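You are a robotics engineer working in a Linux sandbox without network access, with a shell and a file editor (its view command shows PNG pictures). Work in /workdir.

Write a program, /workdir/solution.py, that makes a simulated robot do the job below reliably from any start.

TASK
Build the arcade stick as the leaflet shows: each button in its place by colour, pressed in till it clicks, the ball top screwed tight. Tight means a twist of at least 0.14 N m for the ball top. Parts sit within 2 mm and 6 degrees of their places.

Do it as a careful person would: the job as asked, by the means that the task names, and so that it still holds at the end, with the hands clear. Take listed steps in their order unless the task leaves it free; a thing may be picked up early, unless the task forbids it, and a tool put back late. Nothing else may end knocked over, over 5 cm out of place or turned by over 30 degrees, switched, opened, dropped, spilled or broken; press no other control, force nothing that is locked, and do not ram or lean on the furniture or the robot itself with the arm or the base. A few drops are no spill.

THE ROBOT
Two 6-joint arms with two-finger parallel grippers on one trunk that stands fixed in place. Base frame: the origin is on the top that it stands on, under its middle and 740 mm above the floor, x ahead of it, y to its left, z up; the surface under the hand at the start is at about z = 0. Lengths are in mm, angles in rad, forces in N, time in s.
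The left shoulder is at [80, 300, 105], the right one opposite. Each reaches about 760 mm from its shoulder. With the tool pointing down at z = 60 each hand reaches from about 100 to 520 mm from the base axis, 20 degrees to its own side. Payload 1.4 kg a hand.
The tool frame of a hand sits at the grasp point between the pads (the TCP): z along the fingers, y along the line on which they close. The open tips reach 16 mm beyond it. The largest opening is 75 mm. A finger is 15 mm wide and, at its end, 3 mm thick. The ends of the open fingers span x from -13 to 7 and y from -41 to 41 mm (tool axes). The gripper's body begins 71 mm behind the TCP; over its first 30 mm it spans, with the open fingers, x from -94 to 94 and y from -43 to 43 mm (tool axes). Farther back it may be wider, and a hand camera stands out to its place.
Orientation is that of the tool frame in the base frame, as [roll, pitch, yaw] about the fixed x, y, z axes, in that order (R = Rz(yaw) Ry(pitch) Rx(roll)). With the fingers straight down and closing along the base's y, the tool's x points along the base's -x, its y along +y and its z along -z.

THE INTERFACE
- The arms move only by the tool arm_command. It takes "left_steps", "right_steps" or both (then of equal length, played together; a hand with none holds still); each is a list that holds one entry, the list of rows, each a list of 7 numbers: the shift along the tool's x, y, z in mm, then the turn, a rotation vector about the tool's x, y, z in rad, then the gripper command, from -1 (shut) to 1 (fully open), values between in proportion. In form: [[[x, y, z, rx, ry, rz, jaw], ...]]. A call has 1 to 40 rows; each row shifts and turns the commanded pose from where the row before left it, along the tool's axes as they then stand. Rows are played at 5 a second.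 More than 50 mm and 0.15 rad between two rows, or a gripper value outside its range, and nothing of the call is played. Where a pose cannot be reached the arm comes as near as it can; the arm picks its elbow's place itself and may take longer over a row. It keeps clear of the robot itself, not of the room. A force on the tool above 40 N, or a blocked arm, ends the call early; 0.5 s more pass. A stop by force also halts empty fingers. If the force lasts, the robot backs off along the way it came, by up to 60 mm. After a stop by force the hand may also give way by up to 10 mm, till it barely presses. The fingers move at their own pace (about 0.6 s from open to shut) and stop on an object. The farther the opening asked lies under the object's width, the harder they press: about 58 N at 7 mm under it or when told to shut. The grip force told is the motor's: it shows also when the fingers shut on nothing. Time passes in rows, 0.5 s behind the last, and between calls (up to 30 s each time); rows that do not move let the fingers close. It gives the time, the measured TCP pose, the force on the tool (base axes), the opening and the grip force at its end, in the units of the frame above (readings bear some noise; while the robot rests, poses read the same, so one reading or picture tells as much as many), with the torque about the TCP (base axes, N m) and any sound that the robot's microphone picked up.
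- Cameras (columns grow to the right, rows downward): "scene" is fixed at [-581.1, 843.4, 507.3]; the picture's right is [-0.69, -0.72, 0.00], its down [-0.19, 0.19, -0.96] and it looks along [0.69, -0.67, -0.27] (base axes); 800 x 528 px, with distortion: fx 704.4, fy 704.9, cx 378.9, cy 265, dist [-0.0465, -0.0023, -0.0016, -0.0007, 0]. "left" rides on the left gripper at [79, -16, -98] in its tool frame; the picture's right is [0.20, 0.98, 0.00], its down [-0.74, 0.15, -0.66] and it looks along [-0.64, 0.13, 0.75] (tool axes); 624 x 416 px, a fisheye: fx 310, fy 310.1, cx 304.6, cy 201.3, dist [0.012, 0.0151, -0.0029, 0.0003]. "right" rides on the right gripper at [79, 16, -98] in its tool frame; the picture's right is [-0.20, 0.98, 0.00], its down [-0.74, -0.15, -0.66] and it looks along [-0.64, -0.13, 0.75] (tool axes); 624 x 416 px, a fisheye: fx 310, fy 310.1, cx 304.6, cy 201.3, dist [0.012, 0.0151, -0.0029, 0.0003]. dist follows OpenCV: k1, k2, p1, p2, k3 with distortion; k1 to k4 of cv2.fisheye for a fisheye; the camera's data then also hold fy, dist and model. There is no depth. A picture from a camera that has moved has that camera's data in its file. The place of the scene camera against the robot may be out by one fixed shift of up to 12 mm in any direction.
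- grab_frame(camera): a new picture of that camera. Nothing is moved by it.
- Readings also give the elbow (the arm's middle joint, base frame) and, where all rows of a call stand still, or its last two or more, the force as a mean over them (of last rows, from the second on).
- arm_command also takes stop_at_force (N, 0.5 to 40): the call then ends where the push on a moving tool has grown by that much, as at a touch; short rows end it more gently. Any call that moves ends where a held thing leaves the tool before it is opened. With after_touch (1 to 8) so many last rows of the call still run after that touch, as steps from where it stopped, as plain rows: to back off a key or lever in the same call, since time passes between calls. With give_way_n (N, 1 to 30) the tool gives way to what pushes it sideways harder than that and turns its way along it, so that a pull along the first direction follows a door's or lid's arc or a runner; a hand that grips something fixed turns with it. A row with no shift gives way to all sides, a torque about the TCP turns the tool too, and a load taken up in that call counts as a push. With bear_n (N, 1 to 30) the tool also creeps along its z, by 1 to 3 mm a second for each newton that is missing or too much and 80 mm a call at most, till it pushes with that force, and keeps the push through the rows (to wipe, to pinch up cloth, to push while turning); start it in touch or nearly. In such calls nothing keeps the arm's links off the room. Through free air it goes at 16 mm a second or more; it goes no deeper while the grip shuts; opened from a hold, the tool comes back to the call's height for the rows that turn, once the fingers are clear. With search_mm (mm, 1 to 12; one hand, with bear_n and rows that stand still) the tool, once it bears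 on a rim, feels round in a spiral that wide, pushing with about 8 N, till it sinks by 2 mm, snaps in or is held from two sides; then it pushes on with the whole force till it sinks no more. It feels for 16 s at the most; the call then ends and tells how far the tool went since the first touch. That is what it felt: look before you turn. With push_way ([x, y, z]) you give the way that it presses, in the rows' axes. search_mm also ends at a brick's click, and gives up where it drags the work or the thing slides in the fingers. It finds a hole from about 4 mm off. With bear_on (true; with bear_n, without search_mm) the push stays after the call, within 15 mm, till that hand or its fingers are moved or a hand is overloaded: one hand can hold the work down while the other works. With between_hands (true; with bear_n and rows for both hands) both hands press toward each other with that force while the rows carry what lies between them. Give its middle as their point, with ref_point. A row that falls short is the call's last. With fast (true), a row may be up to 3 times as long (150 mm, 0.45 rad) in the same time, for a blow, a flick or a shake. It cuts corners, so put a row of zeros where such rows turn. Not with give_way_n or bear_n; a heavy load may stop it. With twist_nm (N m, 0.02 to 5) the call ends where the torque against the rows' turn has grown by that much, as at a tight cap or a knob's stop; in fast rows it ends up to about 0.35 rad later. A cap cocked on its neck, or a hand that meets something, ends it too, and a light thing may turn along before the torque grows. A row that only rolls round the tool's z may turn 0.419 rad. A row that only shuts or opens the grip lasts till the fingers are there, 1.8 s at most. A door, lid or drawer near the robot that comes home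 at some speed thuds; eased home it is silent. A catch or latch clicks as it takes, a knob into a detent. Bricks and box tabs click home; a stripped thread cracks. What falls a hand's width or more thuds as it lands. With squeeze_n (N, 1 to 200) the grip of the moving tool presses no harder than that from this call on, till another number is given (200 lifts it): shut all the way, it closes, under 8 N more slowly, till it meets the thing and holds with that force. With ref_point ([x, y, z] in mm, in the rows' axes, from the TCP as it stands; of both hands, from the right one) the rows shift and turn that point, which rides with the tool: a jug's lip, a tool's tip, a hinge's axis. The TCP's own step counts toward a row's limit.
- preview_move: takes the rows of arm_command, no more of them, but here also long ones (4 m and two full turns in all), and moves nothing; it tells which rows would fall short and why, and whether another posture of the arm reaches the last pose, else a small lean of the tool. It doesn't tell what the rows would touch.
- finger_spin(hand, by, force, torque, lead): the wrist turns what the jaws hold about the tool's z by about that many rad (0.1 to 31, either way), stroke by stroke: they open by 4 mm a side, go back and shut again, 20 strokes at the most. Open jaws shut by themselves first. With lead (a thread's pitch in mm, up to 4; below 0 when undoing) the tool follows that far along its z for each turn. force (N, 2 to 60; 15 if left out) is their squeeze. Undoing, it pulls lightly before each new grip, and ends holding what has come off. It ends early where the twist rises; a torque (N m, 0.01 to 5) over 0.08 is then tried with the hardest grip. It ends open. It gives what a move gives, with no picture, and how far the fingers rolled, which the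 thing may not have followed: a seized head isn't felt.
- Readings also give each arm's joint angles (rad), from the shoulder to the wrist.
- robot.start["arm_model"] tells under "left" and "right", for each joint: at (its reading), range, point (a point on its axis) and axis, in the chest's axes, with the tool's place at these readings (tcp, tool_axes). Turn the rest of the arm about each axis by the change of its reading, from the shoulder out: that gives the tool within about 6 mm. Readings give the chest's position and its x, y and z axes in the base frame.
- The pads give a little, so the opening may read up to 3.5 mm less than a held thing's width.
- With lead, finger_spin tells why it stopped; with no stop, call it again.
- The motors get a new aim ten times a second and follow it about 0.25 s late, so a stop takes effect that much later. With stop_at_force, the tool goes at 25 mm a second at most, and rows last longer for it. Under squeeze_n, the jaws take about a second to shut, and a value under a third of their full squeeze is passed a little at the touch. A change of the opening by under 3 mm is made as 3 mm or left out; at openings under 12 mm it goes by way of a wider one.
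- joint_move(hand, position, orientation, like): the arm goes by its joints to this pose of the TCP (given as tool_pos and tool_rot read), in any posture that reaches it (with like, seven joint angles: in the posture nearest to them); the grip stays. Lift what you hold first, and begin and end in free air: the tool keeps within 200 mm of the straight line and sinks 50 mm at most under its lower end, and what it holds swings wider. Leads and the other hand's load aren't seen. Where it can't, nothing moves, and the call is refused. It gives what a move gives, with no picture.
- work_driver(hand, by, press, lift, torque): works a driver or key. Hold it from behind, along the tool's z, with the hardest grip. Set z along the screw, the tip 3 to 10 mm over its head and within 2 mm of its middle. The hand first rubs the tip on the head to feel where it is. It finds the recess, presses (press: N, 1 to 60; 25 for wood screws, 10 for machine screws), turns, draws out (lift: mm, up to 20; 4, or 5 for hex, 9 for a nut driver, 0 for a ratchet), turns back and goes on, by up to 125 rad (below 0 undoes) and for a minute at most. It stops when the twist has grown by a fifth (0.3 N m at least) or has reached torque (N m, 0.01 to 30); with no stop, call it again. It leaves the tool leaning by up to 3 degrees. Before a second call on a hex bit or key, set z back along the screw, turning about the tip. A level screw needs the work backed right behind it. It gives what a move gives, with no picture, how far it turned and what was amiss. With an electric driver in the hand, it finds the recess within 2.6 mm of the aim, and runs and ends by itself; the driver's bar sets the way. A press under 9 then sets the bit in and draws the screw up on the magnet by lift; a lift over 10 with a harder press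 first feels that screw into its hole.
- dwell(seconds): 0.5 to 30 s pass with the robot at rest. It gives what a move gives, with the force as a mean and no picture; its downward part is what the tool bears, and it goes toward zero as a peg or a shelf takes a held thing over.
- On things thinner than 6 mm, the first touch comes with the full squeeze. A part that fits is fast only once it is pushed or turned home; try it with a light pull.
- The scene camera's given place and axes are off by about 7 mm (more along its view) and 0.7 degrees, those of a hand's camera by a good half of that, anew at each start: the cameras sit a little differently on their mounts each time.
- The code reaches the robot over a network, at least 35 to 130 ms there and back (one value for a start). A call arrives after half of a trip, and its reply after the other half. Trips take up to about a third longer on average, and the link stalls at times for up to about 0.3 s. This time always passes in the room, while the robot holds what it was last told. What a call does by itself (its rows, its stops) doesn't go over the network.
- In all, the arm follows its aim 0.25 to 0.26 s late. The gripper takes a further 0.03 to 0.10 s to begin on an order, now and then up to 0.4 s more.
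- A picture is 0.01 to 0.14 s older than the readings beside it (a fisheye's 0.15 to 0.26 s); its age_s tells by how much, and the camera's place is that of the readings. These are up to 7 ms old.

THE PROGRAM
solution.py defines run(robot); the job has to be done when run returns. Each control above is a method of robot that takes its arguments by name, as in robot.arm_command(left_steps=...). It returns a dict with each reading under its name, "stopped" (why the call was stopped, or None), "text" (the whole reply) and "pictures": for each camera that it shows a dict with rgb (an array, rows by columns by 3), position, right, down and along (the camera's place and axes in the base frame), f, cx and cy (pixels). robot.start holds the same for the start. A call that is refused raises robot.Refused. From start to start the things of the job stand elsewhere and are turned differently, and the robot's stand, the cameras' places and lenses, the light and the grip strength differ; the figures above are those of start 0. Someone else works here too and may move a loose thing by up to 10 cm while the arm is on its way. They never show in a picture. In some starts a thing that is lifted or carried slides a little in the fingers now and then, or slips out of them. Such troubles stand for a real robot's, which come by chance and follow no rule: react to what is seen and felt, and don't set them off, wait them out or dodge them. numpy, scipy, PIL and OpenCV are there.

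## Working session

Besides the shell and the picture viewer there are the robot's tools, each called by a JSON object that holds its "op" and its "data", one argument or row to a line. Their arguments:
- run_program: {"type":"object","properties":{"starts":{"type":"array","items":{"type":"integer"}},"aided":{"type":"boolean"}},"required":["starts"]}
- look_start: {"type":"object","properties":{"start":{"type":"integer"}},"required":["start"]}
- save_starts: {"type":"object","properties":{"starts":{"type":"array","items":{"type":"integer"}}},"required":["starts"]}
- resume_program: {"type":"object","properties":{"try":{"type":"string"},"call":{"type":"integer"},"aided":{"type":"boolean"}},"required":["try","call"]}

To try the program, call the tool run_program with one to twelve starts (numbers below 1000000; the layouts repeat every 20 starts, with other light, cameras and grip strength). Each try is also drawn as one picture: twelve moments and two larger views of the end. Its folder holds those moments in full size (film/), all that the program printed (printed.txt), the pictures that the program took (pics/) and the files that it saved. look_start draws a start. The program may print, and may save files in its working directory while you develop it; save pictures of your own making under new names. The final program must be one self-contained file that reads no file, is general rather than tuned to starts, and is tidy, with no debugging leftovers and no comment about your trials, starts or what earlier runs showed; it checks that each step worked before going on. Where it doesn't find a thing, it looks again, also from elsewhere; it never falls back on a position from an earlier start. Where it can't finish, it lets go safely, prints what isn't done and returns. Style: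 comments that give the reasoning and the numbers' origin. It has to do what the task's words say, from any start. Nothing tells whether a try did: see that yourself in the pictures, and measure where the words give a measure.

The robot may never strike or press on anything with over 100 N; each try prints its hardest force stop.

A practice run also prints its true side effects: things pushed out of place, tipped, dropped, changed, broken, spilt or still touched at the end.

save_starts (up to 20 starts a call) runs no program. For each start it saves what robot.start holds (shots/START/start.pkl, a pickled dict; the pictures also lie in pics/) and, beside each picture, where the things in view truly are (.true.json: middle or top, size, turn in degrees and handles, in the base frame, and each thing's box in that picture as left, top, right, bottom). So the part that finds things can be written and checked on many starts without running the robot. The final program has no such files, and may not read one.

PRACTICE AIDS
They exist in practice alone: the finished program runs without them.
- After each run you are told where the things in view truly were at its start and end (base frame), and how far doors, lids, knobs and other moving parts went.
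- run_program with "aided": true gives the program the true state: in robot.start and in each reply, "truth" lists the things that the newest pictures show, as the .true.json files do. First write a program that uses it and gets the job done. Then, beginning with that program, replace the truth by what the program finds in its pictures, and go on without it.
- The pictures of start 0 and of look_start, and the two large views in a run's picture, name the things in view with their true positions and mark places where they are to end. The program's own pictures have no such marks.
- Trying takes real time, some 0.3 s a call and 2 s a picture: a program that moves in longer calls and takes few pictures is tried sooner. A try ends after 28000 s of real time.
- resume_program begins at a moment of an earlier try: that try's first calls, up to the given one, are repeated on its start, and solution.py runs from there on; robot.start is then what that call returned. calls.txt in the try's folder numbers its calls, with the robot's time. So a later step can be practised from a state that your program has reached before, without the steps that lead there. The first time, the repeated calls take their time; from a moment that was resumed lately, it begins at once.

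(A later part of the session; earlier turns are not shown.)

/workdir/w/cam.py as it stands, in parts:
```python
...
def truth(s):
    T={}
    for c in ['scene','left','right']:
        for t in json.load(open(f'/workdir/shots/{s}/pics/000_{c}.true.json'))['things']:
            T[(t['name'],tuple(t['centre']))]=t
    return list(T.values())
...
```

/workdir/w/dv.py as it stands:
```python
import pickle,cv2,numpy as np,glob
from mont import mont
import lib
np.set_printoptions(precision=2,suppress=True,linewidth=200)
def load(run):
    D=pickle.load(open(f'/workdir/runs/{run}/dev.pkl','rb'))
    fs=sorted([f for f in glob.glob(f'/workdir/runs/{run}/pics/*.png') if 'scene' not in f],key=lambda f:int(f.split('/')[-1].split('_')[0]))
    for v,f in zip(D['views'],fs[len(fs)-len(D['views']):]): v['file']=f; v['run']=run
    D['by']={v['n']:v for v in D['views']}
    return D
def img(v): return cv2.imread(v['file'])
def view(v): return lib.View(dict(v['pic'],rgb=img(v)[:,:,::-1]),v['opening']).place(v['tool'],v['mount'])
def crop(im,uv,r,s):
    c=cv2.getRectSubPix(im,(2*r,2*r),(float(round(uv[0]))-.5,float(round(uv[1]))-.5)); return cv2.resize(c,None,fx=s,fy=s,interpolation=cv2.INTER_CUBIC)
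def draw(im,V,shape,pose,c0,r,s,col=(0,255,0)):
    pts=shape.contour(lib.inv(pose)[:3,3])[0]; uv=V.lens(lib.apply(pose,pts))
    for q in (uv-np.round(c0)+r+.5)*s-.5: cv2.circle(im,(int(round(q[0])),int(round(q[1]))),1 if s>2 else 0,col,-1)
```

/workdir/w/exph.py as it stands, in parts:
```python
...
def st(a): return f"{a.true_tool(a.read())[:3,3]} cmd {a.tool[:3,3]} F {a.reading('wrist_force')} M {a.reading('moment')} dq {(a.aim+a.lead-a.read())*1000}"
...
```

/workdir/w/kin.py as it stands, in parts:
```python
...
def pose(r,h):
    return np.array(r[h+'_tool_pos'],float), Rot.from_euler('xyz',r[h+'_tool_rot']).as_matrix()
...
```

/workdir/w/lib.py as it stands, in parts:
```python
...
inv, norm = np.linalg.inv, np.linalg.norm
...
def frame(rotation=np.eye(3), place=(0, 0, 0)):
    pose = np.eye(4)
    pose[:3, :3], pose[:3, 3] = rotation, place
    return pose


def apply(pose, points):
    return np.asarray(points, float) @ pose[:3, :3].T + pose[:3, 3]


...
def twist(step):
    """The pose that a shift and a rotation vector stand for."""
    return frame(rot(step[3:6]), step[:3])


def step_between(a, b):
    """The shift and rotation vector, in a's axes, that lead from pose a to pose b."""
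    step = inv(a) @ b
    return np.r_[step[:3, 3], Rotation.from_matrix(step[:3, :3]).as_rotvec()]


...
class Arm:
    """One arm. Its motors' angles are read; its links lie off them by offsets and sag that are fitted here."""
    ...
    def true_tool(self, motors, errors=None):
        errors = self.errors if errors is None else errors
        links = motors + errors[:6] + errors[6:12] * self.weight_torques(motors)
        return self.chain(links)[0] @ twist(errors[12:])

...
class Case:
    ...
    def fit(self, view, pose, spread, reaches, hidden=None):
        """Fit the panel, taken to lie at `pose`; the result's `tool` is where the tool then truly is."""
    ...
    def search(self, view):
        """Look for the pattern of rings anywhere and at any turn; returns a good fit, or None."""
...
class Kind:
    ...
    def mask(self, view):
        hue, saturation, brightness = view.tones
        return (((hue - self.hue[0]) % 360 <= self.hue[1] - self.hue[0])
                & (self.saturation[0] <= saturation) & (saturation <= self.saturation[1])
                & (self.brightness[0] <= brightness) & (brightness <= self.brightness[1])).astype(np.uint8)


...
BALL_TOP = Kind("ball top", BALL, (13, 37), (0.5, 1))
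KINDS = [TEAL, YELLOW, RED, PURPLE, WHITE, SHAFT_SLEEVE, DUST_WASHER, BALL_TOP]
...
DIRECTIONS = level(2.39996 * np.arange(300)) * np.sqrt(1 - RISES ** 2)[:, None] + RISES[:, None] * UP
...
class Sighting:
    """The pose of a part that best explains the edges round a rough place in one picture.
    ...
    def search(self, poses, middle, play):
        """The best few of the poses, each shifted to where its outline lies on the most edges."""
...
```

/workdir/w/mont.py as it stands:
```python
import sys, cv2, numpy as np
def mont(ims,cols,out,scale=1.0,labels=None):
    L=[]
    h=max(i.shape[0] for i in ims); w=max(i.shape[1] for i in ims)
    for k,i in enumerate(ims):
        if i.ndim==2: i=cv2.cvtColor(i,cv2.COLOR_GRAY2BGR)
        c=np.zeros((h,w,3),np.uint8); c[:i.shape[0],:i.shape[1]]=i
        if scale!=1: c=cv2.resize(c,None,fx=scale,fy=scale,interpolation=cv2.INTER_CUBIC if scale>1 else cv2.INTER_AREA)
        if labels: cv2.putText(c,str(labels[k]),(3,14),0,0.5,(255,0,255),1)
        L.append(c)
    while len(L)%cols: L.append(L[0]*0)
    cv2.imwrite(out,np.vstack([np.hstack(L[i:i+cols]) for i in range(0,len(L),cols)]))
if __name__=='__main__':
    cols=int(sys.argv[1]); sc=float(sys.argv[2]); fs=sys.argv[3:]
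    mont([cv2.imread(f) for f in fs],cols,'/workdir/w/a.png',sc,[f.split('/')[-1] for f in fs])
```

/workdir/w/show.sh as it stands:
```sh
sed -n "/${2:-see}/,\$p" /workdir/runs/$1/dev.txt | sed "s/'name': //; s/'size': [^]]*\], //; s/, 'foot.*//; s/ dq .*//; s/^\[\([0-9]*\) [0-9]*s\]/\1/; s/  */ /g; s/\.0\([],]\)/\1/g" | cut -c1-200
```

{"op": "run_program", "data": {
  "starts": [1,2],
  "aided": true
}}

```text
start 1: the program ran to its end; ended at 473 s after 296 calls; force stops 0; side effects: none; picture: runs/009_start1/film.png
truly, at the start (base frame, mm): shaft sleeve middle [386.0, 276.0, 17.0], turned -178.0 degrees; dust washer middle [245.0, 206.0, 12.0], turned -90.0 degrees; teal button middle [430.0, 176.0, 20.0], turned -90.0 degrees; yellow button middle [390.0, -298.0, 20.0], turned 45.0 degrees; red button middle [276.0, 310.0, 19.0], turned 74.0 degrees; purple button middle [305.0, -204.0, 20.0], turned -90.0 degrees; red button middle [483.0, -193.0, 20.0], turned -102.0 degrees; purple button middle [484.0, 312.0, 19.0], turned -74.0 degrees; yellow button middle [289.0, -273.0, 20.0], turned -135.0 degrees; teal button middle [363.0, 185.0, 20.0], turned 14.0 degrees; small white button middle [403.0, 240.0, 20.0], turned -20.0 degrees; small white button middle [530.0, -286.0, 16.0], turned 120.0 degrees; ball top middle [370.0, -204.0, 21.0], turned -90.0 degrees; microfibre cloth middle [335.0, 462.0, 15.0], its own corners [[419.0, 430.0, 9.0], [357.0, 485.0, 1.0], [215.0, 510.0, 1.0], [357.0, 359.0, 1.0]], 26% lying open; arcade stick case middle [350.0, -14.0, 48.0], turned -90.0 degrees; arcade kit mat middle [350.0, -14.0, 7.0], turned -90.0 degrees
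truly, at the end (base frame, mm): shaft sleeve middle [387.0, 276.0, 17.0], turned -178.0 degrees; dust washer middle [246.0, 206.0, 12.0], turned -90.0 degrees; teal button middle [431.0, 176.0, 20.0], turned -90.0 degrees; yellow button middle [391.0, -298.0, 20.0], turned 45.0 degrees; red button middle [277.0, 312.0, 19.0], turned 74.0 degrees; purple button middle [306.0, -204.0, 20.0], turned -90.0 degrees; red button middle [484.0, -193.0, 20.0], turned -102.0 degrees; purple button middle [485.0, 313.0, 19.0], turned -71.0 degrees; yellow button middle [290.0, -273.0, 20.0], turned -135.0 degrees; teal button middle [364.0, 185.0, 20.0], turned 14.0 degrees; small white button middle [404.0, 240.0, 20.0], turned -20.0 degrees; small white button middle [530.0, -286.0, 16.0], turned 120.0 degrees; ball top middle [348.0, 75.0, 99.0], turned -82.0 degrees; arcade stick case middle [352.0, -13.0, 48.0], turned -90.0 degrees; arcade kit mat middle [351.0, -14.0, 7.0], turned -90.0 degrees; arcade stick leaflet middle [621.0, 3.0, 133.0], turned -89.0 degrees

start 2: the program ran to its end; ended at 401 s after 252 calls; force stops 0; side effects: none; picture: runs/009_start2/film.png
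truly, at the start (base frame, mm): shaft sleeve middle [390.0, 286.0, 17.0], turned -42.0 degrees; dust washer middle [245.0, 206.0, 12.0], turned -90.0 degrees; teal button middle [476.0, 186.0, 20.0], turned 40.0 degrees; yellow button middle [357.0, -311.0, 20.0], turned -76.0 degrees; red button middle [304.0, 314.0, 18.0], turned 28.0 degrees; purple button middle [313.0, -204.0, 20.0], turned -94.0 degrees; red button middle [428.0, -222.0, 20.0], turned -112.0 degrees; purple button middle [486.0, 274.0, 20.0], turned -99.0 degrees; yellow button middle [228.0, -301.0, 20.0], turned -146.0 degrees; teal button middle [345.0, 187.0, 20.0], turned 47.0 degrees; small white button middle [370.0, 241.0, 20.0], turned -90.0 degrees; small white button middle [447.0, -292.0, 20.0], turned 114.0 degrees; ball top middle [370.0, -204.0, 21.0], turned -90.0 degrees; microfibre cloth middle [335.0, 462.0, 15.0], its own corners [[419.0, 430.0, 9.0], [357.0, 485.0, 1.0], [215.0, 510.0, 1.0], [357.0, 359.0, 1.0]], 26% lying open; arcade stick case middle [350.0, -14.0, 48.0], turned -90.0 degrees; arcade kit mat middle [350.0, -14.0, 7.0], turned -90.0 degrees
truly, at the end (base frame, mm): shaft sleeve middle [390.0, 286.0, 17.0], turned -42.0 degrees; dust washer middle [245.0, 206.0, 12.0], turned -90.0 degrees; teal button middle [476.0, 186.0, 20.0], turned 40.0 degrees; yellow button middle [357.0, -311.0, 20.0], turned -76.0 degrees; red button middle [304.0, 315.0, 18.0], turned 28.0 degrees; red button middle [428.0, -222.0, 20.0], turned -112.0 degrees; purple button middle [486.0, 274.0, 20.0], turned -99.0 degrees; yellow button middle [228.0, -301.0, 20.0], turned -146.0 degrees; teal button middle [345.0, 187.0, 20.0], turned 47.0 degrees; small white button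 middle [370.0, 241.0, 20.0], turned -90.0 degrees; small white button middle [447.0, -292.0, 20.0], turned 114.0 degrees; ball top middle [347.0, 74.0, 99.0], turned -54.0 degrees; arcade stick case middle [350.0, -14.0, 48.0], turned -90.0 degrees; arcade kit mat middle [350.0, -14.0, 7.0], turned -90.0 degrees; arcade stick leaflet middle [635.0, -64.0, 133.0], turned -90.0 degrees; microfibre cloth middle [335.0, 462.0, 15.0], its own corners [[419.0, 430.0, 9.0], [357.0, 485.0, 1.0], [215.0, 510.0, 1.0], [357.0, 359.0, 1.0]], 26% lying open
```

```bash
cd /workdir && for s in 1 2; do sh w/show.sh 009_start$s | sed "s/{'ball top', 'centre'://; s/'//g; s/ cmd / c/" | awk '/^[0-9]+ +\[/{printf " | %s",$0; next}{printf "\n%s",$0}'; done
```

```text
37 see ball top 69.6 1.0 [ 369.61 -203.39 19.61] [0. 0. 1.] err [ 0.01 -0.54 -2.29] [ -3.78 3.24 9.37 -13.64 10.35 -3.05]
38 down [ 366.51 -204.02 20.39] c[ 366.95 -203.67 19.29] F [-0.4 0.1 1.5] M [-0.05 -0.03 -0.03] | 39  [370, -204, 21], yaw: -90, tilt: 0
40 shut 33.1 58.4 [ 366.32 -203.83 19.98] c[ 366.95 -203.67 19.29] F [-0.1 -0.6 0. ] M [-0.01 0.01 -0.01] | 41  [370, -204, 21], yaw: -90, tilt: 0
43 held 84 0.89 [-2.5 0. 1. ] [-3.18 0.27 2.51] [-0.48 0. -0.88] [-0.48 0. -0.88]
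54 held 57 0.65 [-2.5 0. 1. ] [-0.73 0.62 -1.53] [-0.48 0. -0.88] [-0.48 -0. -0.88]
54 aim 353 0.9438502673796791 [-1.32 0.75 4.54] [-0.51 -0.22 0.28] part [-1.47 -3.06 24.36] [-0.01 0.01 1. ]  [349, 75, 113], yaw: -43, tilt: 1
56 held 69 0.74 [-2.5 0. 1. ] [-3.18 0.34 2.66] [-0.48 0. -0.88] [-0.48 -0. -0.88]
56 aim 341 0.9472222222222222 [ 4.17 0.19 -1.02] [ 0.09 0.65 -0.05] part [ 2.68 3.16 22.2 ] [-0.01 -0.01 1. ]  [350, 78, 113], yaw: -43, tilt: 1
58 held 57 0.65 [-2.5 0. 1. ] [-0.01 0.78 -2.73] [-0.48 0. -0.88] [-0.48 -0. -0.88]
58 aim 363 0.9477806788511749 [-2.87 -0.54 5.45] [ 0.13 -0.12 -0.07] part [-3.52 -3.76 24.42] [0. 0. 1.]  [348, 75, 112], yaw: -42, tilt: 1
60 held 79 0.84 [-2.5 0. 1. ] [-4.5 -0.08 4.87] [-0.48 0. -0.88] [-0.48 0. -0.88]
60 aim 338 0.9441340782122905 [ 5.08 1.65 -9.08] [ 0.03 0.06 -0.02] part [ 6.69 5.98 15.48] [-0. -0. 1.]  [352, 80, 108], yaw: -43, tilt: 1
62 held 61 0.69 [-2.5 0. 1. ] [-1.46 0.49 -0.29] [-0.48 0. -0.88] [-0.48 -0. -0.88]
62 aim 378 0.9473684210526315 [-3.22 -0.78 7.14] [ 0.05 0.06 -0.03] part [-4.45 -4.47 25.71] [ 0. -0. 1.]  [345, 73, 115], yaw: -43, tilt: 1
66 OFFSET (0, 0)  [349, 77, 110], yaw: -43, tilt: 1
67 in [349.18 83.15 101.88] c[344.04 74.48 95.93] F [0.7 1.8 2.1] M [-0.01 0. 0. ] | 68  [355, 87, 102], yaw: -42, tilt: 1
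71 OFFSET (1, 0)  [350, 79, 109], yaw: -42, tilt: 4
72 in [349.34 84.16 100.89] c[344.65 75.28 95.93] F [0.7 2.4 1.9] M [ 0. -0.01 0. ] | 73  [355, 88, 101], yaw: -42, tilt: 1
76 OFFSET (-1, 0)  [347, 76, 108], yaw: -42, tilt: 5
77 in [341.74 72.38 104.97] c[343.43 73.69 95.93] F [-3.8 -4.3 16.1] M [ 0.06 -0.17 -0.02] | 78  [347, 75, 106], yaw: -42, tilt: 5
81 OFFSET (2, 0)  [350, 78, 109], yaw: -42, tilt: 6
82 in [350.58 83.31 102.61] c[345.25 76.07 95.93] F [0.5 0.1 2.4] M [-0.03 -0.01 0.06] | 83  [357, 86, 102], yaw: -42, tilt: 3
86 OFFSET (-2, 0)  [347, 76, 111], yaw: -42, tilt: 6
87 in [342.23 72.26 105.07] c[342.83 72.89 95.93] F [-4.5 -4.1 16.7] M [ 0.11 -0.12 -0.01] | 88  [347, 75, 106], yaw: -43, tilt: 6
91 OFFSET (0, 1.5)  [348, 79, 108], yaw: -42, tilt: 6
92 in [347.85 85.27 102.58] c[342.85 75.39 95.94] F [-1.3 -1.6 1.4] M [-0.01 -0.01 -0.01] | 93  [354, 88, 102], yaw: -43, tilt: 4
96 OFFSET (0, -1.5)  [350, 78, 111], yaw: -42, tilt: 6
97 in [351.18 81.76 103.11] c[345.23 73.57 95.93] F [0.3 0.5 4.9] M [-0.03 0. 0. ] | 98  [357, 85, 103], yaw: -42, tilt: 3
101 OFFSET (0, 0)  [348, 77, 109], yaw: -42, tilt: 7
102 in [341.82 72.98 104.87] c[344.04 74.48 95.93] F [-3. -4.7 16.9] M [ 0.09 -0.15 -0.02] | 103  [347, 76, 106], yaw: -43, tilt: 6
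105 turn [341.79 73.19 106.38] c[342.27 72.95 101.88] F [-2.6 -4. 5.5] M [ 0.07 -0.03 -0.02] | 106  [347, 76, 106], yaw: -24, tilt: 6
107 turn [342.56 73.3 106.38] c[342.69 73.07 101.88] F [-3. -3.4 4.5] M [ 0.11 -0.04 -0.06] | 108  [346, 76, 106], yaw: -4, tilt: 6
109 turn [340.52 74.06 106.75] c[341.83 72.98 101.88] F [-1.2 -2.2 6.4] M [ 0.06 -0.04 0.03] | 110  [347, 76, 106], yaw: -43, tilt: 6
111 turn [341.39 75.53 106.83] c[341.12 73.46 101.88] F [-1.8 -4.1 5.3] M [ 0.04 -0.11 0.06] | 112  [347, 75, 106], yaw: -82, tilt: 5
116 turn 0 [342.55 76.19 103.5 ] c[341.12 73.46 101.88] F [-0.9 -1.7 -0.1] M [-0.14 0.01 0.08] | 117  [346, 74, 105], yaw: -161, tilt: 0
121 turn 1 [342.37 75.51 103.73] c[341.12 73.46 101.73] F [-0.8 -1.7 2. ] M [-0.2 -0.06 0.04] | 122  [346, 74, 104], yaw: 120, tilt: 0
126 turn 2 [341.99 75.91 103.09] c[341.12 73.46 101.58] F [0.5 1.8 5.8] M [-0.15 0.02 0.07] | 127  [346, 74, 104], yaw: 41, tilt: 0
131 turn 3 [342.78 76.09 102.96] c[341.12 73.46 101.43] F [-1.4 -2.1 -0.2] M [-0.11 -0.04 0.04] | 132  [346, 74, 104], yaw: -38, tilt: 0
136 turn 4 [343.4 75.33 104.09] c[341.12 73.46 101.28] F [-1.9 -2.3 1.9] M [-0.03 -0.09 0.09] | 137  [346, 74, 104], yaw: -117, tilt: 0
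141 turn 5 [342.1 75.09 102.89] c[341.12 73.46 101.13] F [-0.5 0.4 1.3] M [-0.16 0.03 0.07] | 142  [346, 74, 104], yaw: 164, tilt: 0
146 turn 6 [341.64 74.99 101.64] c[341.12 73.46 100.98] F [-2.8 -3. 0.3] M [0.07 0.01 0.08] | 147  [346, 74, 103], yaw: 85, tilt: 0
151 turn 7 [342.64 74.88 101.03] c[341.12 73.46 100.83] F [-2.6 -3.3 0.5] M [ 0.01 -0.04 0.09] | 152  [346, 74, 103], yaw: 6, tilt: 0
156 turn 8 [342.83 75.1 102.36] c[341.12 73.46 100.68] F [-1.6 -1.2 2.4] M [-0.12 -0.03 0.06] | 157  [347, 74, 103], yaw: -73, tilt: 0
161 turn 9 [342.82 74.8 102.07] c[341.12 73.46 100.53] F [-1.9 -2. 1.7] M [-0.25 -0.01 0.06] | 162  [347, 74, 103], yaw: -152, tilt: 0
166 turn 10 [342.25 74.89 102.12] c[341.12 73.46 100.38] F [-2.9 0.1 7. ] M [0.02 0.03 0.05] | 167  [347, 75, 102], yaw: 129, tilt: 0
171 turn 11 [343.02 74.98 102.14] c[341.12 73.46 100.23] F [-0.4 1.3 7.9] M [-0.03 0.01 0.06] | 172  [347, 74, 102], yaw: 50, tilt: 0
176 turn 12 [342.67 74.68 101.2 ] c[341.12 73.46 100.08] F [-3.4 -2.1 3.6] M [-0.11 -0.09 0.03] | 177  [347, 74, 102], yaw: -28, tilt: 0
181 turn 13 [342.54 74.67 101.83] c[341.12 73.46 99.93] F [-1.3 2.9 8. ] M [-0.1 -0.04 0.05] | 182  [347, 75, 102], yaw: -107, tilt: 0
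186 turn 14 [341.59 74.36 99.47] c[341.12 73.46 99.78] F [-3.4 -4. 1.6] M [ 0.1 -0.02 0.04] | 187  [347, 75, 102], yaw: 174, tilt: 0
191 turn 15 [341.38 74.45 99.08] c[341.12 73.46 99.63] F [-2.4 -2.8 0.7] M [0.06 0.01 0.06] | 192  [347, 75, 101], yaw: 95, tilt: 0
196 turn 16 [342.87 74.45 100.38] c[341.12 73.46 99.48] F [-4.4 -3.6 3.7] M [-0.06 0. 0.09] | 197  [347, 75, 101], yaw: 17, tilt: 0
201 turn 17 [341.21 74.25 100.56] c[341.12 73.46 99.33] F [-1.9 0.9 6.9] M [-0.07 -0.02 0.08] | 202  [347, 75, 101], yaw: -62, tilt: 0
206 turn 18 [340.73 73.74 99.95] c[341.12 73.46 99.18] F [-2.3 0.7 5.2] M [0.04 0.03 0.07] | 207  [347, 75, 101], yaw: -141, tilt: 0
211 turn 19 [341.79 74.35 99.86] c[341.12 73.46 99.03] F [-4.9 -2.5 5.5] M [-0.01 -0.04 0.07] | 212  [347, 75, 100], yaw: 141, tilt: 0
216 turn 20 [341.49 73.83 100.08] c[341.12 73.46 98.88] F [-5.7 -3. 5.4] M [-0.11 -0.12 0.06] | 217  [347, 75, 100], yaw: 62, tilt: 0
221 turn 21 [341.33 74.25 98.62] c[341.12 73.46 98.73] F [-4.6 -2.7 2.8] M [-0.02 -0.06 0.03] | 222  [347, 75, 100], yaw: -16, tilt: 0
226 turn 22 [341.62 73.9 98.82] c[341.12 73.46 98.58] F [-2.4 -0.6 6.3] M [-0.01 -0.02 0.02] | 227  [347, 75, 100], yaw: -95, tilt: 0
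231 turn 23 [341.04 73.92 98.81] c[341.12 73.46 98.43] F [-6.4 -2. 5.7] M [-0.02 -0.08 0.05] | 232  [347, 75, 100], yaw: -173, tilt: 0
236 turn 24 [340.66 73.5 97.69] c[341.12 73.46 98.28] F [-5. -1.7 2.3] M [-0.07 -0.03 0.08] | 237  [347, 75, 99], yaw: 110, tilt: 0
241 turn 25 [341.54 73.9 98.58] c[341.12 73.46 98.13] F [-4.4 0.4 8.6] M [-0.06 -0.05 0.06] | 242  [347, 75, 99], yaw: 33, tilt: 0
246 turn 26 [340.94 73.88 97.49] c[341.12 73.46 97.98] F [-5.6 -2.7 3.6] M [-0.13 -0.07 0.02] | 247  [347, 75, 99], yaw: -44, tilt: 0
251 turn 27 [345.95 75.24 96.62] c[341.12 73.46 97.83] F [-3.6 -2.1 1.3] M [0.07 0.03 0.2 ] | 252  [347, 75, 99], yaw: -82, tilt: 0
256 turn 28 [346.92 75.54 94.92] c[341.12 73.46 97.68] F [-3.2 -1.4 -0.6] M [0.05 0. 0.14] | 257  [347, 75, 99], yaw: -82, tilt: 0
261 turn 29 [347.71 75.63 95.12] c[341.12 73.46 97.53] F [-2.5 -1.5 -0.5] M [ 0.12 -0.04 0.21] | 262  [348, 75, 99], yaw: -82, tilt: 0
266 turn 30 [348.01 75.43 95.12] c[341.12 73.46 97.38] F [0.5 3.6 4. ] M [-0.11 0. 0.19] | 267  [348, 75, 99], yaw: -82, tilt: 0
271 turn 31 [346.64 75.22 94.5 ] c[341.12 73.46 97.23] F [-3.3 -1.9 -0.3] M [0.05 0. 0.23] | 272  [348, 75, 99], yaw: -82, tilt: 0
276 turn 32 [346.18 75.42 93.45] c[341.12 73.46 97.08] F [-3.1 -2.1 0.2] M [ 0. -0.02 0.21] | 277  [348, 75, 99], yaw: -82, tilt: 0
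281 turn 33 [347.16 75.51 93.04] c[341.12 73.46 96.93] F [-2.1 0.9 0.7] M [ 0.01 -0.03 0.19] | 282  [348, 75, 99], yaw: -82, tilt: 0
286 turn 34 [343.73 74.19 92.85] c[341.12 73.46 96.78] F [-5.2 -1.2 -0.7] M [-0.01 -0.04 0.18] | 287  [348, 75, 99], yaw: -82, tilt: 0
291 turn 35 [341.49 73.65 92.21] c[341.12 73.46 96.63] F [-6.2 -2.6 1.4] M [ 0.02 -0.05 0.3 ] | 292  [348, 75, 99], yaw: -82, tilt: 0
37 see ball top 69.6 1.0 [ 377.8 -200.15 19.57] [0. 0. 1.] err [-1.62 0.27 -4.34] [-3.03 0.89 2.71 -7.05 13.33 0.05]
39 see ball top 60.59999999999999 0.9224137931034483 [ 377.65 -200.03 19.63] [0. 0. 1.] err [-0.14 -0.4 -0.11] [-5.56 4.44 -1.91 -1.14 14.95 -1.7 ]
40 down [ 374.48 -201. 19.04] c[ 375. -200.31 19.31] F [-1.6 -0.1 0.8] M [-0.07 0.02 -0.01] | 41  [370, -204, 21], yaw: -90, tilt: 0
42 shut 33.1 56.8 [ 374.26 -200.31 18.84] c[ 375. -200.31 19.31] F [-1.6 -0.1 2.6] M [-0.02 0.01 -0.02] | 43  [370, -205, 21], yaw: -89, tilt: 2
45 held 80 0.89 [-2.5 -0. 1. ] [-2.88 0.04 0.99] [-0.48 0. -0.88] [-0.48 -0. -0.88]
56 held 77 0.82 [-2.5 -0. 1. ] [-5.12 -0.13 4.66] [-0.48 0. -0.88] [-0.48 -0. -0.88]
56 aim 326 0.8693333333333333 [ 2.82 1.19 -2.54] [-0.45 -0.2 0.25] part [ 3.25 2.13 20.1 ] [-0. 0.01 1. ]  [349, 76, 113], yaw: -43, tilt: 1
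58 held 73 0.78 [-2.5 -0. 1. ] [-4.99 -0.06 4.55] [-0.48 0. -0.88] [-0.48 -0. -0.88]
58 aim 334 0.8743455497382199 [1.4 0.01 1.12] [ 0.18 -0.04 -0.1 ] part [ 0.44 0.54 22.64] [ 0. -0. 1.]  [346, 74, 115], yaw: -43, tilt: 1
60 held 81 0.85 [-2.5 -0. 1. ] [-5.17 -0.12 4.7 ] [-0.48 0. -0.88] [-0.48 -0. -0.88]
60 aim 348 0.8765743073047859 [-0.62 -0.85 -0.13] [-0.19 -0.02 0.11] part [-0.96 0.15 20.58] [-0. 0. 1.]  [344, 74, 113], yaw: -43, tilt: 1
62 held 77 0.82 [-2.5 -0. 1. ] [-5.2 -0.22 4.75] [-0.48 0. -0.88] [-0.48 -0. -0.88]
62 aim 344 0.8775510204081632 [ 0.09 1.3 -1.32] [ 0.11 0.05 -0.06] part [ 1.46 -0.25 19.89] [ 0. -0. 1.]  [347, 73, 112], yaw: -43, tilt: 1
64 held 74 0.8 [-2.5 -0. 1. ] [-4.96 -0.05 4.53] [-0.48 0. -0.88] [-0.48 -0. -0.88]
64 aim 339 0.8737113402061856 [ 0.36 -0.66 0.87] [-0.2 -0.03 0.11] part [-0.58 0.33 21.93] [-0. 0. 1.]  [345, 74, 114], yaw: -43, tilt: 1
67 OFFSET (0, 0)  [346, 73, 115], yaw: -43, tilt: 1
68 in [348.44 74.22 106.69] c[349. 73.48 104.74] F [0. 0.1 0.8] M [0.02 0.03 0.02] | 69  [346, 74, 106], yaw: -43, tilt: 1
72 OFFSET (1, 0)  [345, 75, 114], yaw: -43, tilt: 1
73 in [350.36 74.93 108.39] c[349.61 74.27 104.74] F [0. 1.8 5.3] M [-0.08 0.02 0. ] | 74  [347, 75, 108], yaw: -43, tilt: 1
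77 OFFSET (-1, 0)  [344, 74, 114], yaw: -42, tilt: 1
78 in [349.17 73.53 106.88] c[348.39 72.69 104.74] F [1.5 1.5 0.4] M [-0.03 0.03 -0.01] | 79  [346, 74, 106], yaw: -43, tilt: 1
82 OFFSET (2, 0)  [346, 75, 113], yaw: -43, tilt: 1
83 in [351.65 76.16 108.16] c[350.23 75.06 104.74] F [-2. -2.4 1.8] M [-0.03 0.04 -0.01] | 84  [348, 77, 108], yaw: -43, tilt: 1
87 OFFSET (-2, 0)  [344, 73, 115], yaw: -42, tilt: 1
88 in [349.15 73.38 107.06] c[347.77 71.9 104.74] F [0.3 0.8 0.2] M [ 0.03 -0.03 0.03] | 89  [346, 74, 106], yaw: -43, tilt: 1
92 OFFSET (0, 1.5)  [345, 75, 114], yaw: -43, tilt: 1
93 in [348.14 74.19 108.63] c[347.82 74.4 104.74] F [0. 1.5 5.1] M [ 0.01 -0.03 -0.02] | 94  [345, 75, 108], yaw: -43, tilt: 1
97 OFFSET (0, -1.5)  [347, 73, 116], yaw: -43, tilt: 1
98 in [351.04 71.81 108.01] c[350.19 72.56 104.74] F [-0.3 0.4 5.8] M [0.01 0.02 0.03] | 99  [347, 72, 108], yaw: -43, tilt: 1
102 OFFSET (0, 0)  [345, 73, 114], yaw: -42, tilt: 1
103 in [349.67 73.63 106.08] c[349. 73.48 104.74] F [ 0.7 1. -0.8] M [-0.14 -0.12 -0.01] | 104  [346, 74, 105], yaw: -42, tilt: 0
106 turn [351.79 75.44 105.38] c[351.74 72.62 103.13] F [-2.9 -0.3 -2.6] M [-0.04 -0.09 -0.92] | 107  [346, 74, 105], yaw: -39, tilt: 0
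108 turn [353.86 78.12 105.76] c[354. 72.31 103.13] F [-2.9 1.4 -4.2] M [-0.04 -0.06 -0.73] | 109  [346, 74, 105], yaw: -39, tilt: 0
110 turn [351.62 79.4 106.03] c[349.72 73.68 103.13] F [2.8 2.5 2.4] M [-0.06 0.09 0.06] | 111  [346, 74, 105], yaw: -75, tilt: 0
112 turn [351.08 79.69 106.26] c[347.33 77.49 103.13] F [3.2 1.3 3. ] M [-0.06 0. 0.06] | 113  [346, 74, 105], yaw: -116, tilt: 0
117 turn 0 [346.98 78.24 106.92] c[347.33 77.49 103.13] F [-0.7 -2. 1.7] M [-0.01 0.08 0.03] | 118  [346, 74, 104], yaw: 164, tilt: 0
122 turn 1 [348.29 77.26 106.9 ] c[347.33 77.49 102.98] F [-3.2 -3.5 1.3] M [-0.15 -0.09 0.05] | 123  [346, 74, 104], yaw: 85, tilt: 0
127 turn 2 [348.68 77.96 107.73] c[347.33 77.49 102.83] F [-3.3 -3.4 3.5] M [-0.01 -0.07 0. ] | 128  [346, 74, 104], yaw: 6, tilt: 0
132 turn 3 [347.57 77.56 106.5 ] c[347.33 77.49 102.68] F [-1.8 -2.7 2.8] M [-0.11 -0.07 0.03] | 133  [346, 74, 104], yaw: -73, tilt: 0
137 turn 4 [347.8 77.66 106.18] c[347.33 77.49 102.53] F [-2.5 -3.6 0.5] M [-0.04 -0.05 0.02] | 138  [346, 74, 104], yaw: -152, tilt: 0
142 turn 5 [347.46 78.97 106.48] c[347.33 77.49 102.38] F [-1.9 -4.3 1.8] M [ 0.06 -0.03 0.03] | 143  [346, 74, 103], yaw: 128, tilt: 0
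147 turn 6 [347.28 77.44 105.51] c[347.33 77.49 102.23] F [-2.9 -4.6 2.8] M [ 0.1 -0.05 0.07] | 148  [346, 74, 103], yaw: 49, tilt: 0
152 turn 7 [346.88 78.06 104.36] c[347.33 77.49 102.08] F [-2.4 -3.4 -0.3] M [-0.03 -0.05 0.06] | 153  [346, 74, 103], yaw: -30, tilt: 0
157 turn 8 [347.95 78.67 105.6 ] c[347.33 77.49 101.93] F [-2.3 -3.2 2.6] M [ 0.05 -0.04 0.06] | 158  [346, 74, 103], yaw: -110, tilt: 0
162 turn 9 [347.28 77.86 105.38] c[347.33 77.49 101.78] F [-2.4 -1.1 3.2] M [ 0.03 -0.03 0.08] | 163  [346, 74, 102], yaw: 171, tilt: 0
167 turn 10 [348.7 78.05 104.18] c[347.33 77.49 101.63] F [-2.6 -2.3 1.3] M [-0.08 -0.08 0.06] | 168  [346, 74, 102], yaw: 91, tilt: 0
172 turn 11 [348.27 78.36 104.6 ] c[347.33 77.49 101.48] F [-1.8 -2.6 2.4] M [0.01 0.04 0.02] | 173  [346, 74, 102], yaw: 12, tilt: 0
177 turn 12 [347.65 78.5 103.86] c[347.33 77.49 101.33] F [-0.7 -1.9 1.8] M [-0.07 0.03 0.03] | 178  [346, 74, 102], yaw: -67, tilt: 0
182 turn 13 [348.5 77.66 104.98] c[347.33 77.49 101.18] F [-3.2 -3.9 3.2] M [ 0.06 -0.07 0.04] | 183  [346, 74, 102], yaw: -147, tilt: 0
187 turn 14 [348.4 77.57 104.27] c[347.33 77.49 101.03] F [-2.1 -3.2 2.9] M [-0.03 -0.05 0.04] | 188  [346, 74, 101], yaw: 134, tilt: 0
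192 turn 15 [347.46 77.91 103.95] c[347.33 77.49 100.88] F [-1.7 -3.5 2.8] M [-0.02 0. 0.05] | 193  [346, 74, 101], yaw: 55, tilt: 0
197 turn 16 [347.56 77.87 102.77] c[347.33 77.49 100.73] F [-3.2 -2.1 0.8] M [-0.01 -0.1 0.06] | 198  [346, 74, 101], yaw: -24, tilt: 0
202 turn 17 [348.65 78.34 102.62] c[347.33 77.49 100.58] F [-0.8 -2.6 0.4] M [-0.14 0. 0.03] | 203  [346, 74, 101], yaw: -104, tilt: 0
207 turn 18 [348.66 78.35 101.89] c[347.33 77.49 100.43] F [-3.4 -3.3 1.6] M [-0.04 -0.05 0.04] | 208  [346, 74, 101], yaw: 177, tilt: 0
212 turn 19 [348.01 77.86 102.45] c[347.33 77.49 100.28] F [-2.5 -3.2 3.5] M [ 0.01 -0.06 0.07] | 213  [346, 74, 100], yaw: 98, tilt: 0
217 turn 20 [349.25 78.04 103.03] c[347.33 77.49 100.13] F [-1.5 -3. 3.8] M [ 0.06 -0.07 0.03] | 218  [346, 74, 100], yaw: 18, tilt: 0
222 turn 21 [347.17 78.45 99.83] c[347.33 77.49 99.98] F [-2.1 -1.9 0.6] M [-0.13 -0.06 0.07] | 223  [346, 74, 100], yaw: -61, tilt: 0
227 turn 22 [348.99 78.25 100.96] c[347.33 77.49 99.83] F [-2.5 -3.4 1.1] M [ 0. -0.05 0.02] | 228  [346, 74, 100], yaw: -140, tilt: 0
232 turn 23 [348.15 78.44 100.89] c[347.33 77.49 99.68] F [-3.4 -3.7 3.6] M [ 0.06 -0.04 0.03] | 233  [346, 74, 99], yaw: 140, tilt: 0
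237 turn 24 [348.21 78.15 101.14] c[347.33 77.49 99.53] F [-2.5 -2.8 3.2] M [ 0.09 -0.07 0.07] | 238  [346, 74, 99], yaw: 61, tilt: 0
242 turn 25 [348.19 77.5 101.23] c[347.33 77.49 99.38] F [-1.6 -2.7 2.7] M [-0.14 -0.07 0.02] | 243  [346, 74, 99], yaw: -18, tilt: 0
247 turn 26 [349.11 79.41 99.12] c[347.33 77.49 99.23] F [-1.6 -3.2 0.9] M [0.05 0.01 0.29] | 248  [346, 74, 99], yaw: -54, tilt: 0
```

```bash
cd /workdir/w && cat > c3.py <<'E'
from dv import *
from lib import *
D=load('009_start2')
v=[v for v in D['views'] if v['tag']=='ball top' and v['h']=='left'][0]
V=view(v); m=BALL_TOP.mask(V); n,l,st,ce=cv2.connectedComponentsWithStats(cv2.erode(m,np.ones((5,5)))); k=1+np.argmax(st[1:,4])
ims=[img(v),crop(img(v),ce[k],40,5),img(D['by'][45]),img(D['views'][-2])]
mont(ims,2,'a.png')
from cam import truth
for s in range(20): print(s,[(t['centre'],t['tilt']) for t in truth(s) if 'ball' in t['name'] or 'case' in t['name']])
E
python3 c3.py
```

```text
0 [([370.0, -204.0, 21.0], 0), ([350.0, -14.0, 48.0], 0)]
1 [([370.0, -204.0, 21.0], 0), ([350.0, -14.0, 48.0], 0)]
2 [([370.0, -204.0, 21.0], 0), ([350.0, -14.0, 48.0], 0)]
3 [([320.0, -254.0, 21.0], 0), ([300.0, -64.0, 48.0], 0)]
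4 [([320.0, -104.0, 21.0], 0), ([300.0, 86.0, 48.0], 0)]
5 [([370.0, -104.0, 21.0], 0), ([350.0, 86.0, 48.0], 0)]
6 [([370.0, -104.0, 21.0], 0), ([350.0, 86.0, 48.0], 0)]
7 [([370.0, -204.0, 21.0], 0), ([350.0, -14.0, 48.0], 0)]
8 [([332.0, -110.0, 21.0], 0), ([350.0, 86.0, 48.0], 0)]
9 [([370.0, -204.0, 21.0], 0), ([350.0, -14.0, 48.0], 0)]
10 [([370.0, -204.0, 21.0], 0), ([350.0, -14.0, 48.0], 0)]
11 [([414.0, -163.0, 21.0], 0), ([350.0, 36.0, 48.0], 0)]
12 [([370.0, -104.0, 21.0], 0), ([350.0, 86.0, 48.0], 0)]
13 [([370.0, -154.0, 21.0], 0), ([350.0, 36.0, 48.0], 0)]
14 [([320.0, -204.0, 21.0], 0), ([300.0, -14.0, 48.0], 0)]
15 [([320.0, -104.0, 21.0], 0), ([300.0, 86.0, 48.0], 0)]
16 [([320.0, -154.0, 21.0], 0), ([300.0, 36.0, 48.0], 0)]
17 [([370.0, -154.0, 21.0], 0), ([350.0, 36.0, 48.0], 0)]
18 [([370.0, -154.0, 21.0], 0), ([350.0, 36.0, 48.0], 0)]
19 [([370.0, -204.0, 21.0], 0), ([350.0, -14.0, 48.0], 0)]
```

View /workdir/w/a.png

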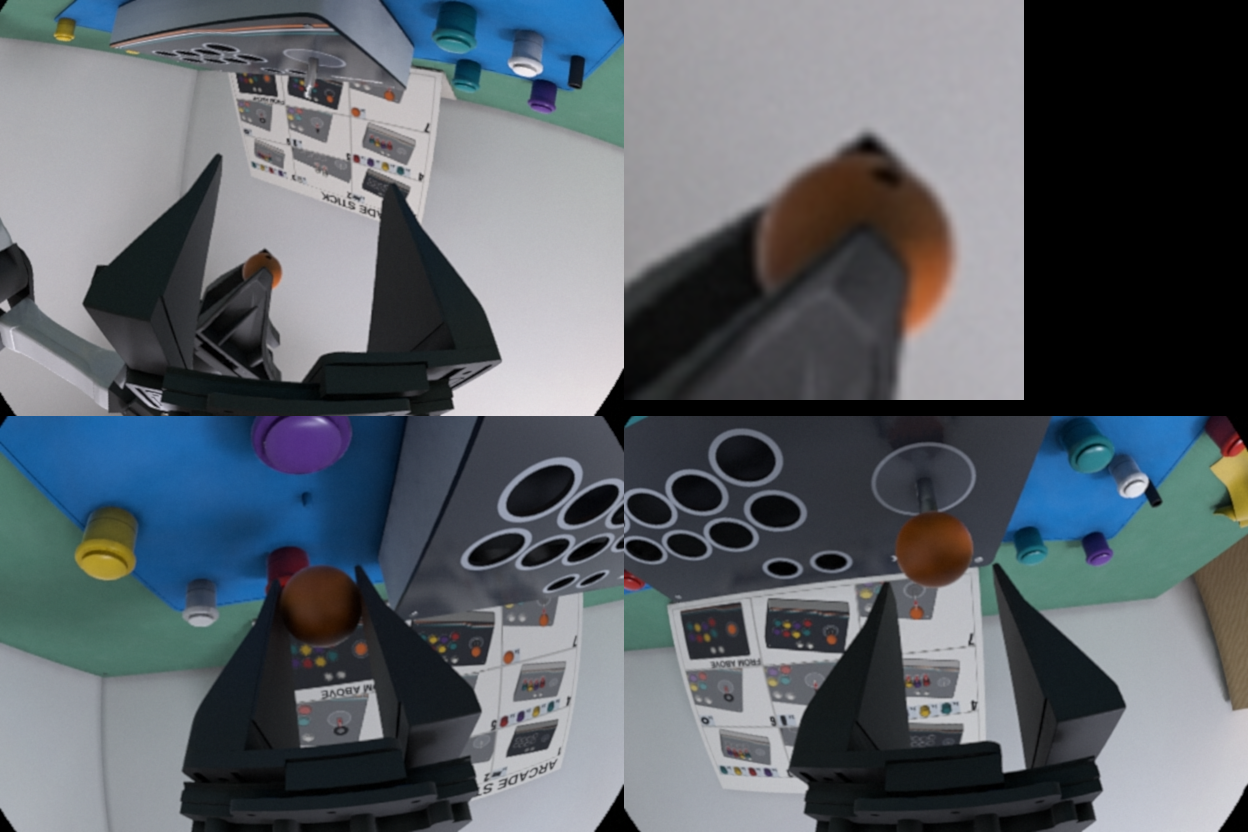

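```bash
cd /workdir/w && cat > c4.py <<'E'
from dv import *
from lib import *
import types,os
from scipy.optimize import least_squares
def data(run):
    fn=f'c4_{run}.pkl'; D=load(run)
    if os.path.exists(fn): return D,pickle.load(open(fn,'rb'))
    c=np.array([t['centre'] for v in D['views'] for t in v['truth'] if 'case' in t['name']][0]); c[2]=56
    off=(D['case'][:3,3]-c); out=[]
    for v in D['views']:
        V=view(v)
        if isinstance(v['tag'],str):
            f=Case().search(V) if v['tag']=='survey' else Case().fit(V,D['case'],[10]*3+[.05]*3,(12,10,8,6,4,3,2,2))
            if not f or f.share<.7: continue
            f=Case().fit(V,f.case,[10]*3+[.05]*3,(2,2))
            seen=inv(f.case)@V.tool; B=np.kron(np.eye(2),seen[:3,:3]); C=B.T@inv(f.knowledge)@B+np.diag(np.r_[[.7]*3,[.0026]*3]**2)
            out.append((v['h'],v['motors'],frame(place=c)@seen,np.linalg.cholesky(inv(C)).T,v['tag']))
        else:
            K=[k for k in KINDS if k.name in v['tag'][0]][0]; p=np.array(v['tag'][1]['centre'])
            s=Sighting(V,K,p+off,DIRECTIONS[:1] if K is BALL_TOP else DIRECTIONS[:20] if 'button' in K.name else DIRECTIONS[:160],26,floor=5)
            if s.share>.6: out.append((v['h'],v['motors'],apply(inv(V.tool),s.pose[:3,3]),p,'part'))
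    pickle.dump(out,open(fn,'wb')); return D,out
import lib
sp=np.r_[0.03,0.03,0.03,0.05,0.05,0.05,1e-6,0.003,0.004,0.015,0.015,0.005,[1.5]*3,[0.006]*3]
for run in ('006_start0','006_start13','006_start10'):
    D,O=data(run)
    for h in('left','right'):
        a=Arm(types.SimpleNamespace(start=D['start']),h); L=[o for o in O if o[0]==h]
        print(run,h,a.base,len(L))
        for name,ex in (('plain',[1e-6]*9),('base',[10,10,5,.01,.01,1e-6]+[1e-6]*3),('links',[1e-6]*6+[5]*3)):
            s=np.r_[sp,ex]
            def res(x):
                v=x*s; r=[x]; lib.UPPER_ARM,lib.FOREARM,lib.WRIST_DROP=264+v[24],252.2+v[25],74+v[26]
                G=frame(place=a.base)@twist(v[18:24])@frame(place=-a.base)
                for _,q,A,B,t in L:
                    T=G@a.true_tool(q,v[:18])
                    r.append((apply(T,A)-B)/1.3 if t=='part' else B@step_between(A,T))
                return np.concatenate(r)
            r=least_squares(res,np.zeros(27)); v=r.x*s
            print('  ',name,round(2*r.cost),len(r.fun)-27,'off',(v[:6]*1000).round(),'sag',(v[7:12]*1000).round(1),'tool',v[12:15].round(1),(v[15:18]*1000).round(),np.r_[v[18:21],v[21:23]*1000].round(1) if name=='base' else v[24:].round(1) if name=='links' else '')
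E
time python3 c4.py
```

```text
006_start0 left [ 60.  300.  105.1] 20
   plain 144 90 off [ -6.  21. -18.  18.  36.  -6.] sag [-0.2  1.3 -0.8 13.  -0.4] tool [-0.4  0.2  0.6] [-0. -1. -0.] 
   base 51 90 off [-9. 18.  2. 16. 28. -1.] sag [ 0.4  0.7  0.3 14.1 -0.4] tool [-0.1  0.4 -0.5] [-0. -1. -0.] [  5.3  -0.6  -1.8  -6.2 -19.7]
   links 134 90 off [-5.  9. -1. 19. 36. -6.] sag [ 0.4 -0.8  2.5 10.8 -0.4] tool [-0.3  0.3 -0.4] [-0. -1. -0.] [-0.5  2.1  1.2]
006_start0 right [  60.  -300.   105.1] 19
   plain 108 81 off [ 25.  14. -13.  -1. -56.   3.] sag [-0.6  1.8  2.5  1.8  0.3] tool [-0.6  0.7 -0.9] [ 1. -4. -1.] 
   base 34 81 off [ 15.  14. -18.  14. -47.  12.] sag [ 0.3  1.1  0.4 10.4  0.2] tool [ 0.  -0.6  0.4] [ 0. -0.  0.] [  0.2   3.7  -4.5   6.2 -18.9]
   links 103 81 off [ 25.   5.   0.  -2. -55.   3.] sag [-0.2  0.6  4.3  0.7  0.3] tool [-0.6  0.6 -1.3] [ 2. -4. -0.] [0.7 1.6 1.3]
006_start13 left [ 60.  300.  105.1] 20
   plain 777 93 off [ 17.  39. -92.  79.  23.  54.] sag [-1.   8.6 -7.5 22.5 -0.6] tool [1.1 0.4 6.1] [ 1.  4. -1.] 
   base 76 93 off [-9.  6.  3. 64. 19. 81.] sag [ 0.4  1.4 -2.9 13.9 -0.5] tool [ 0.   0.3 -0.8] [-1. -0. -1.] [ 16.2   3.4  -3.2   0.4 -14.5]
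   links 689 93 off [ 18.  28. -71.  87.  21.  53.] sag [-0.5  4.1  1.1 13.7 -0.6] tool [1.1 0.7 2.9] [ 0.  4. -1.] [-7.2  4.1 -0.5]
006_start13 right [  60.  -300.   105.1] 19
   plain 111 78 off [ -0. -21. -22.  14.  19.  -6.] sag [ 1.7  3.9  2.9 37.6  0.1] tool [-0.2 -1.   4.1] [-7. -3.  1.] 
   base 42 78 off [  4.  15. -38.  18.  29. -11.] sag [ 0.   3.1  2.4 20.2  0.2] tool [ 0.  -0.8  0.8] [-3. -0.  1.] [-0.5 -5.1 -3.7  2.8 -8.1]
   links 76 78 off [ -0. -23. -32.  30.  22.  -6.] sag [ 1.6  2.7  9.  27.1  0.1] tool [ 0.3 -1.7  0. ] [-5. -2.  1.] [-2.5  1.2  6.4]
006_start10 left [ 60.  300.  104.8] 21
   plain 347 93 off [-31. -20.  34. -55.  40. -27.] sag [ 1.4 -1.   4.3  2.1 -0.3] tool [-0.8 -0.  -6.3] [-1. -6.  0.] 
   base 58 93 off [ -8.  13. -18. -37.  38. -49.] sag [ 0.3  1.3  1.5 15.5 -0.5] tool [ 0.2  0.6 -0.9] [ 2. -2.  0.] [-11.   -3.9   0.3  -7.3  -6.7]
   links 340 93 off [-31. -19.  41. -61.  41. -27.] sag [ 1.3 -1.2  2.   7.3 -0.2] tool [-0.8 -0.3 -4.7] [-0. -7.  1.] [ 0.2  0.3 -3.4]
006_start10 right [  60.  -300.   104.8] 12
   plain 264 57 off [ 33. -46.  36. -53. -37. -63.] sag [ 2.5  2.   3.2 17.   0.2] tool [-1.4 -0.6 -2.7] [-3. -7.  1.] 
   base 42 57 off [ 14.  21. -17. -34. -19. -46.] sag [ 0.3  0.4  3.8 10.3  0.2] tool [ 0.3 -0.8  0.4] [-0. -1.  1.] [-11.1  -2.7  -2.2   4.2 -20.1]
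   links 256 57 off [ 35. -45.  21. -41. -37. -64.] sag [ 2.3  2.2  8.1 12.3  0.2] tool [-1.  -1.4 -3.9] [-3. -7.  2.] [ 1.2 -1.   6. ]
real	0m49.375s
user	0m49.312s
sys	0m0.206s
```

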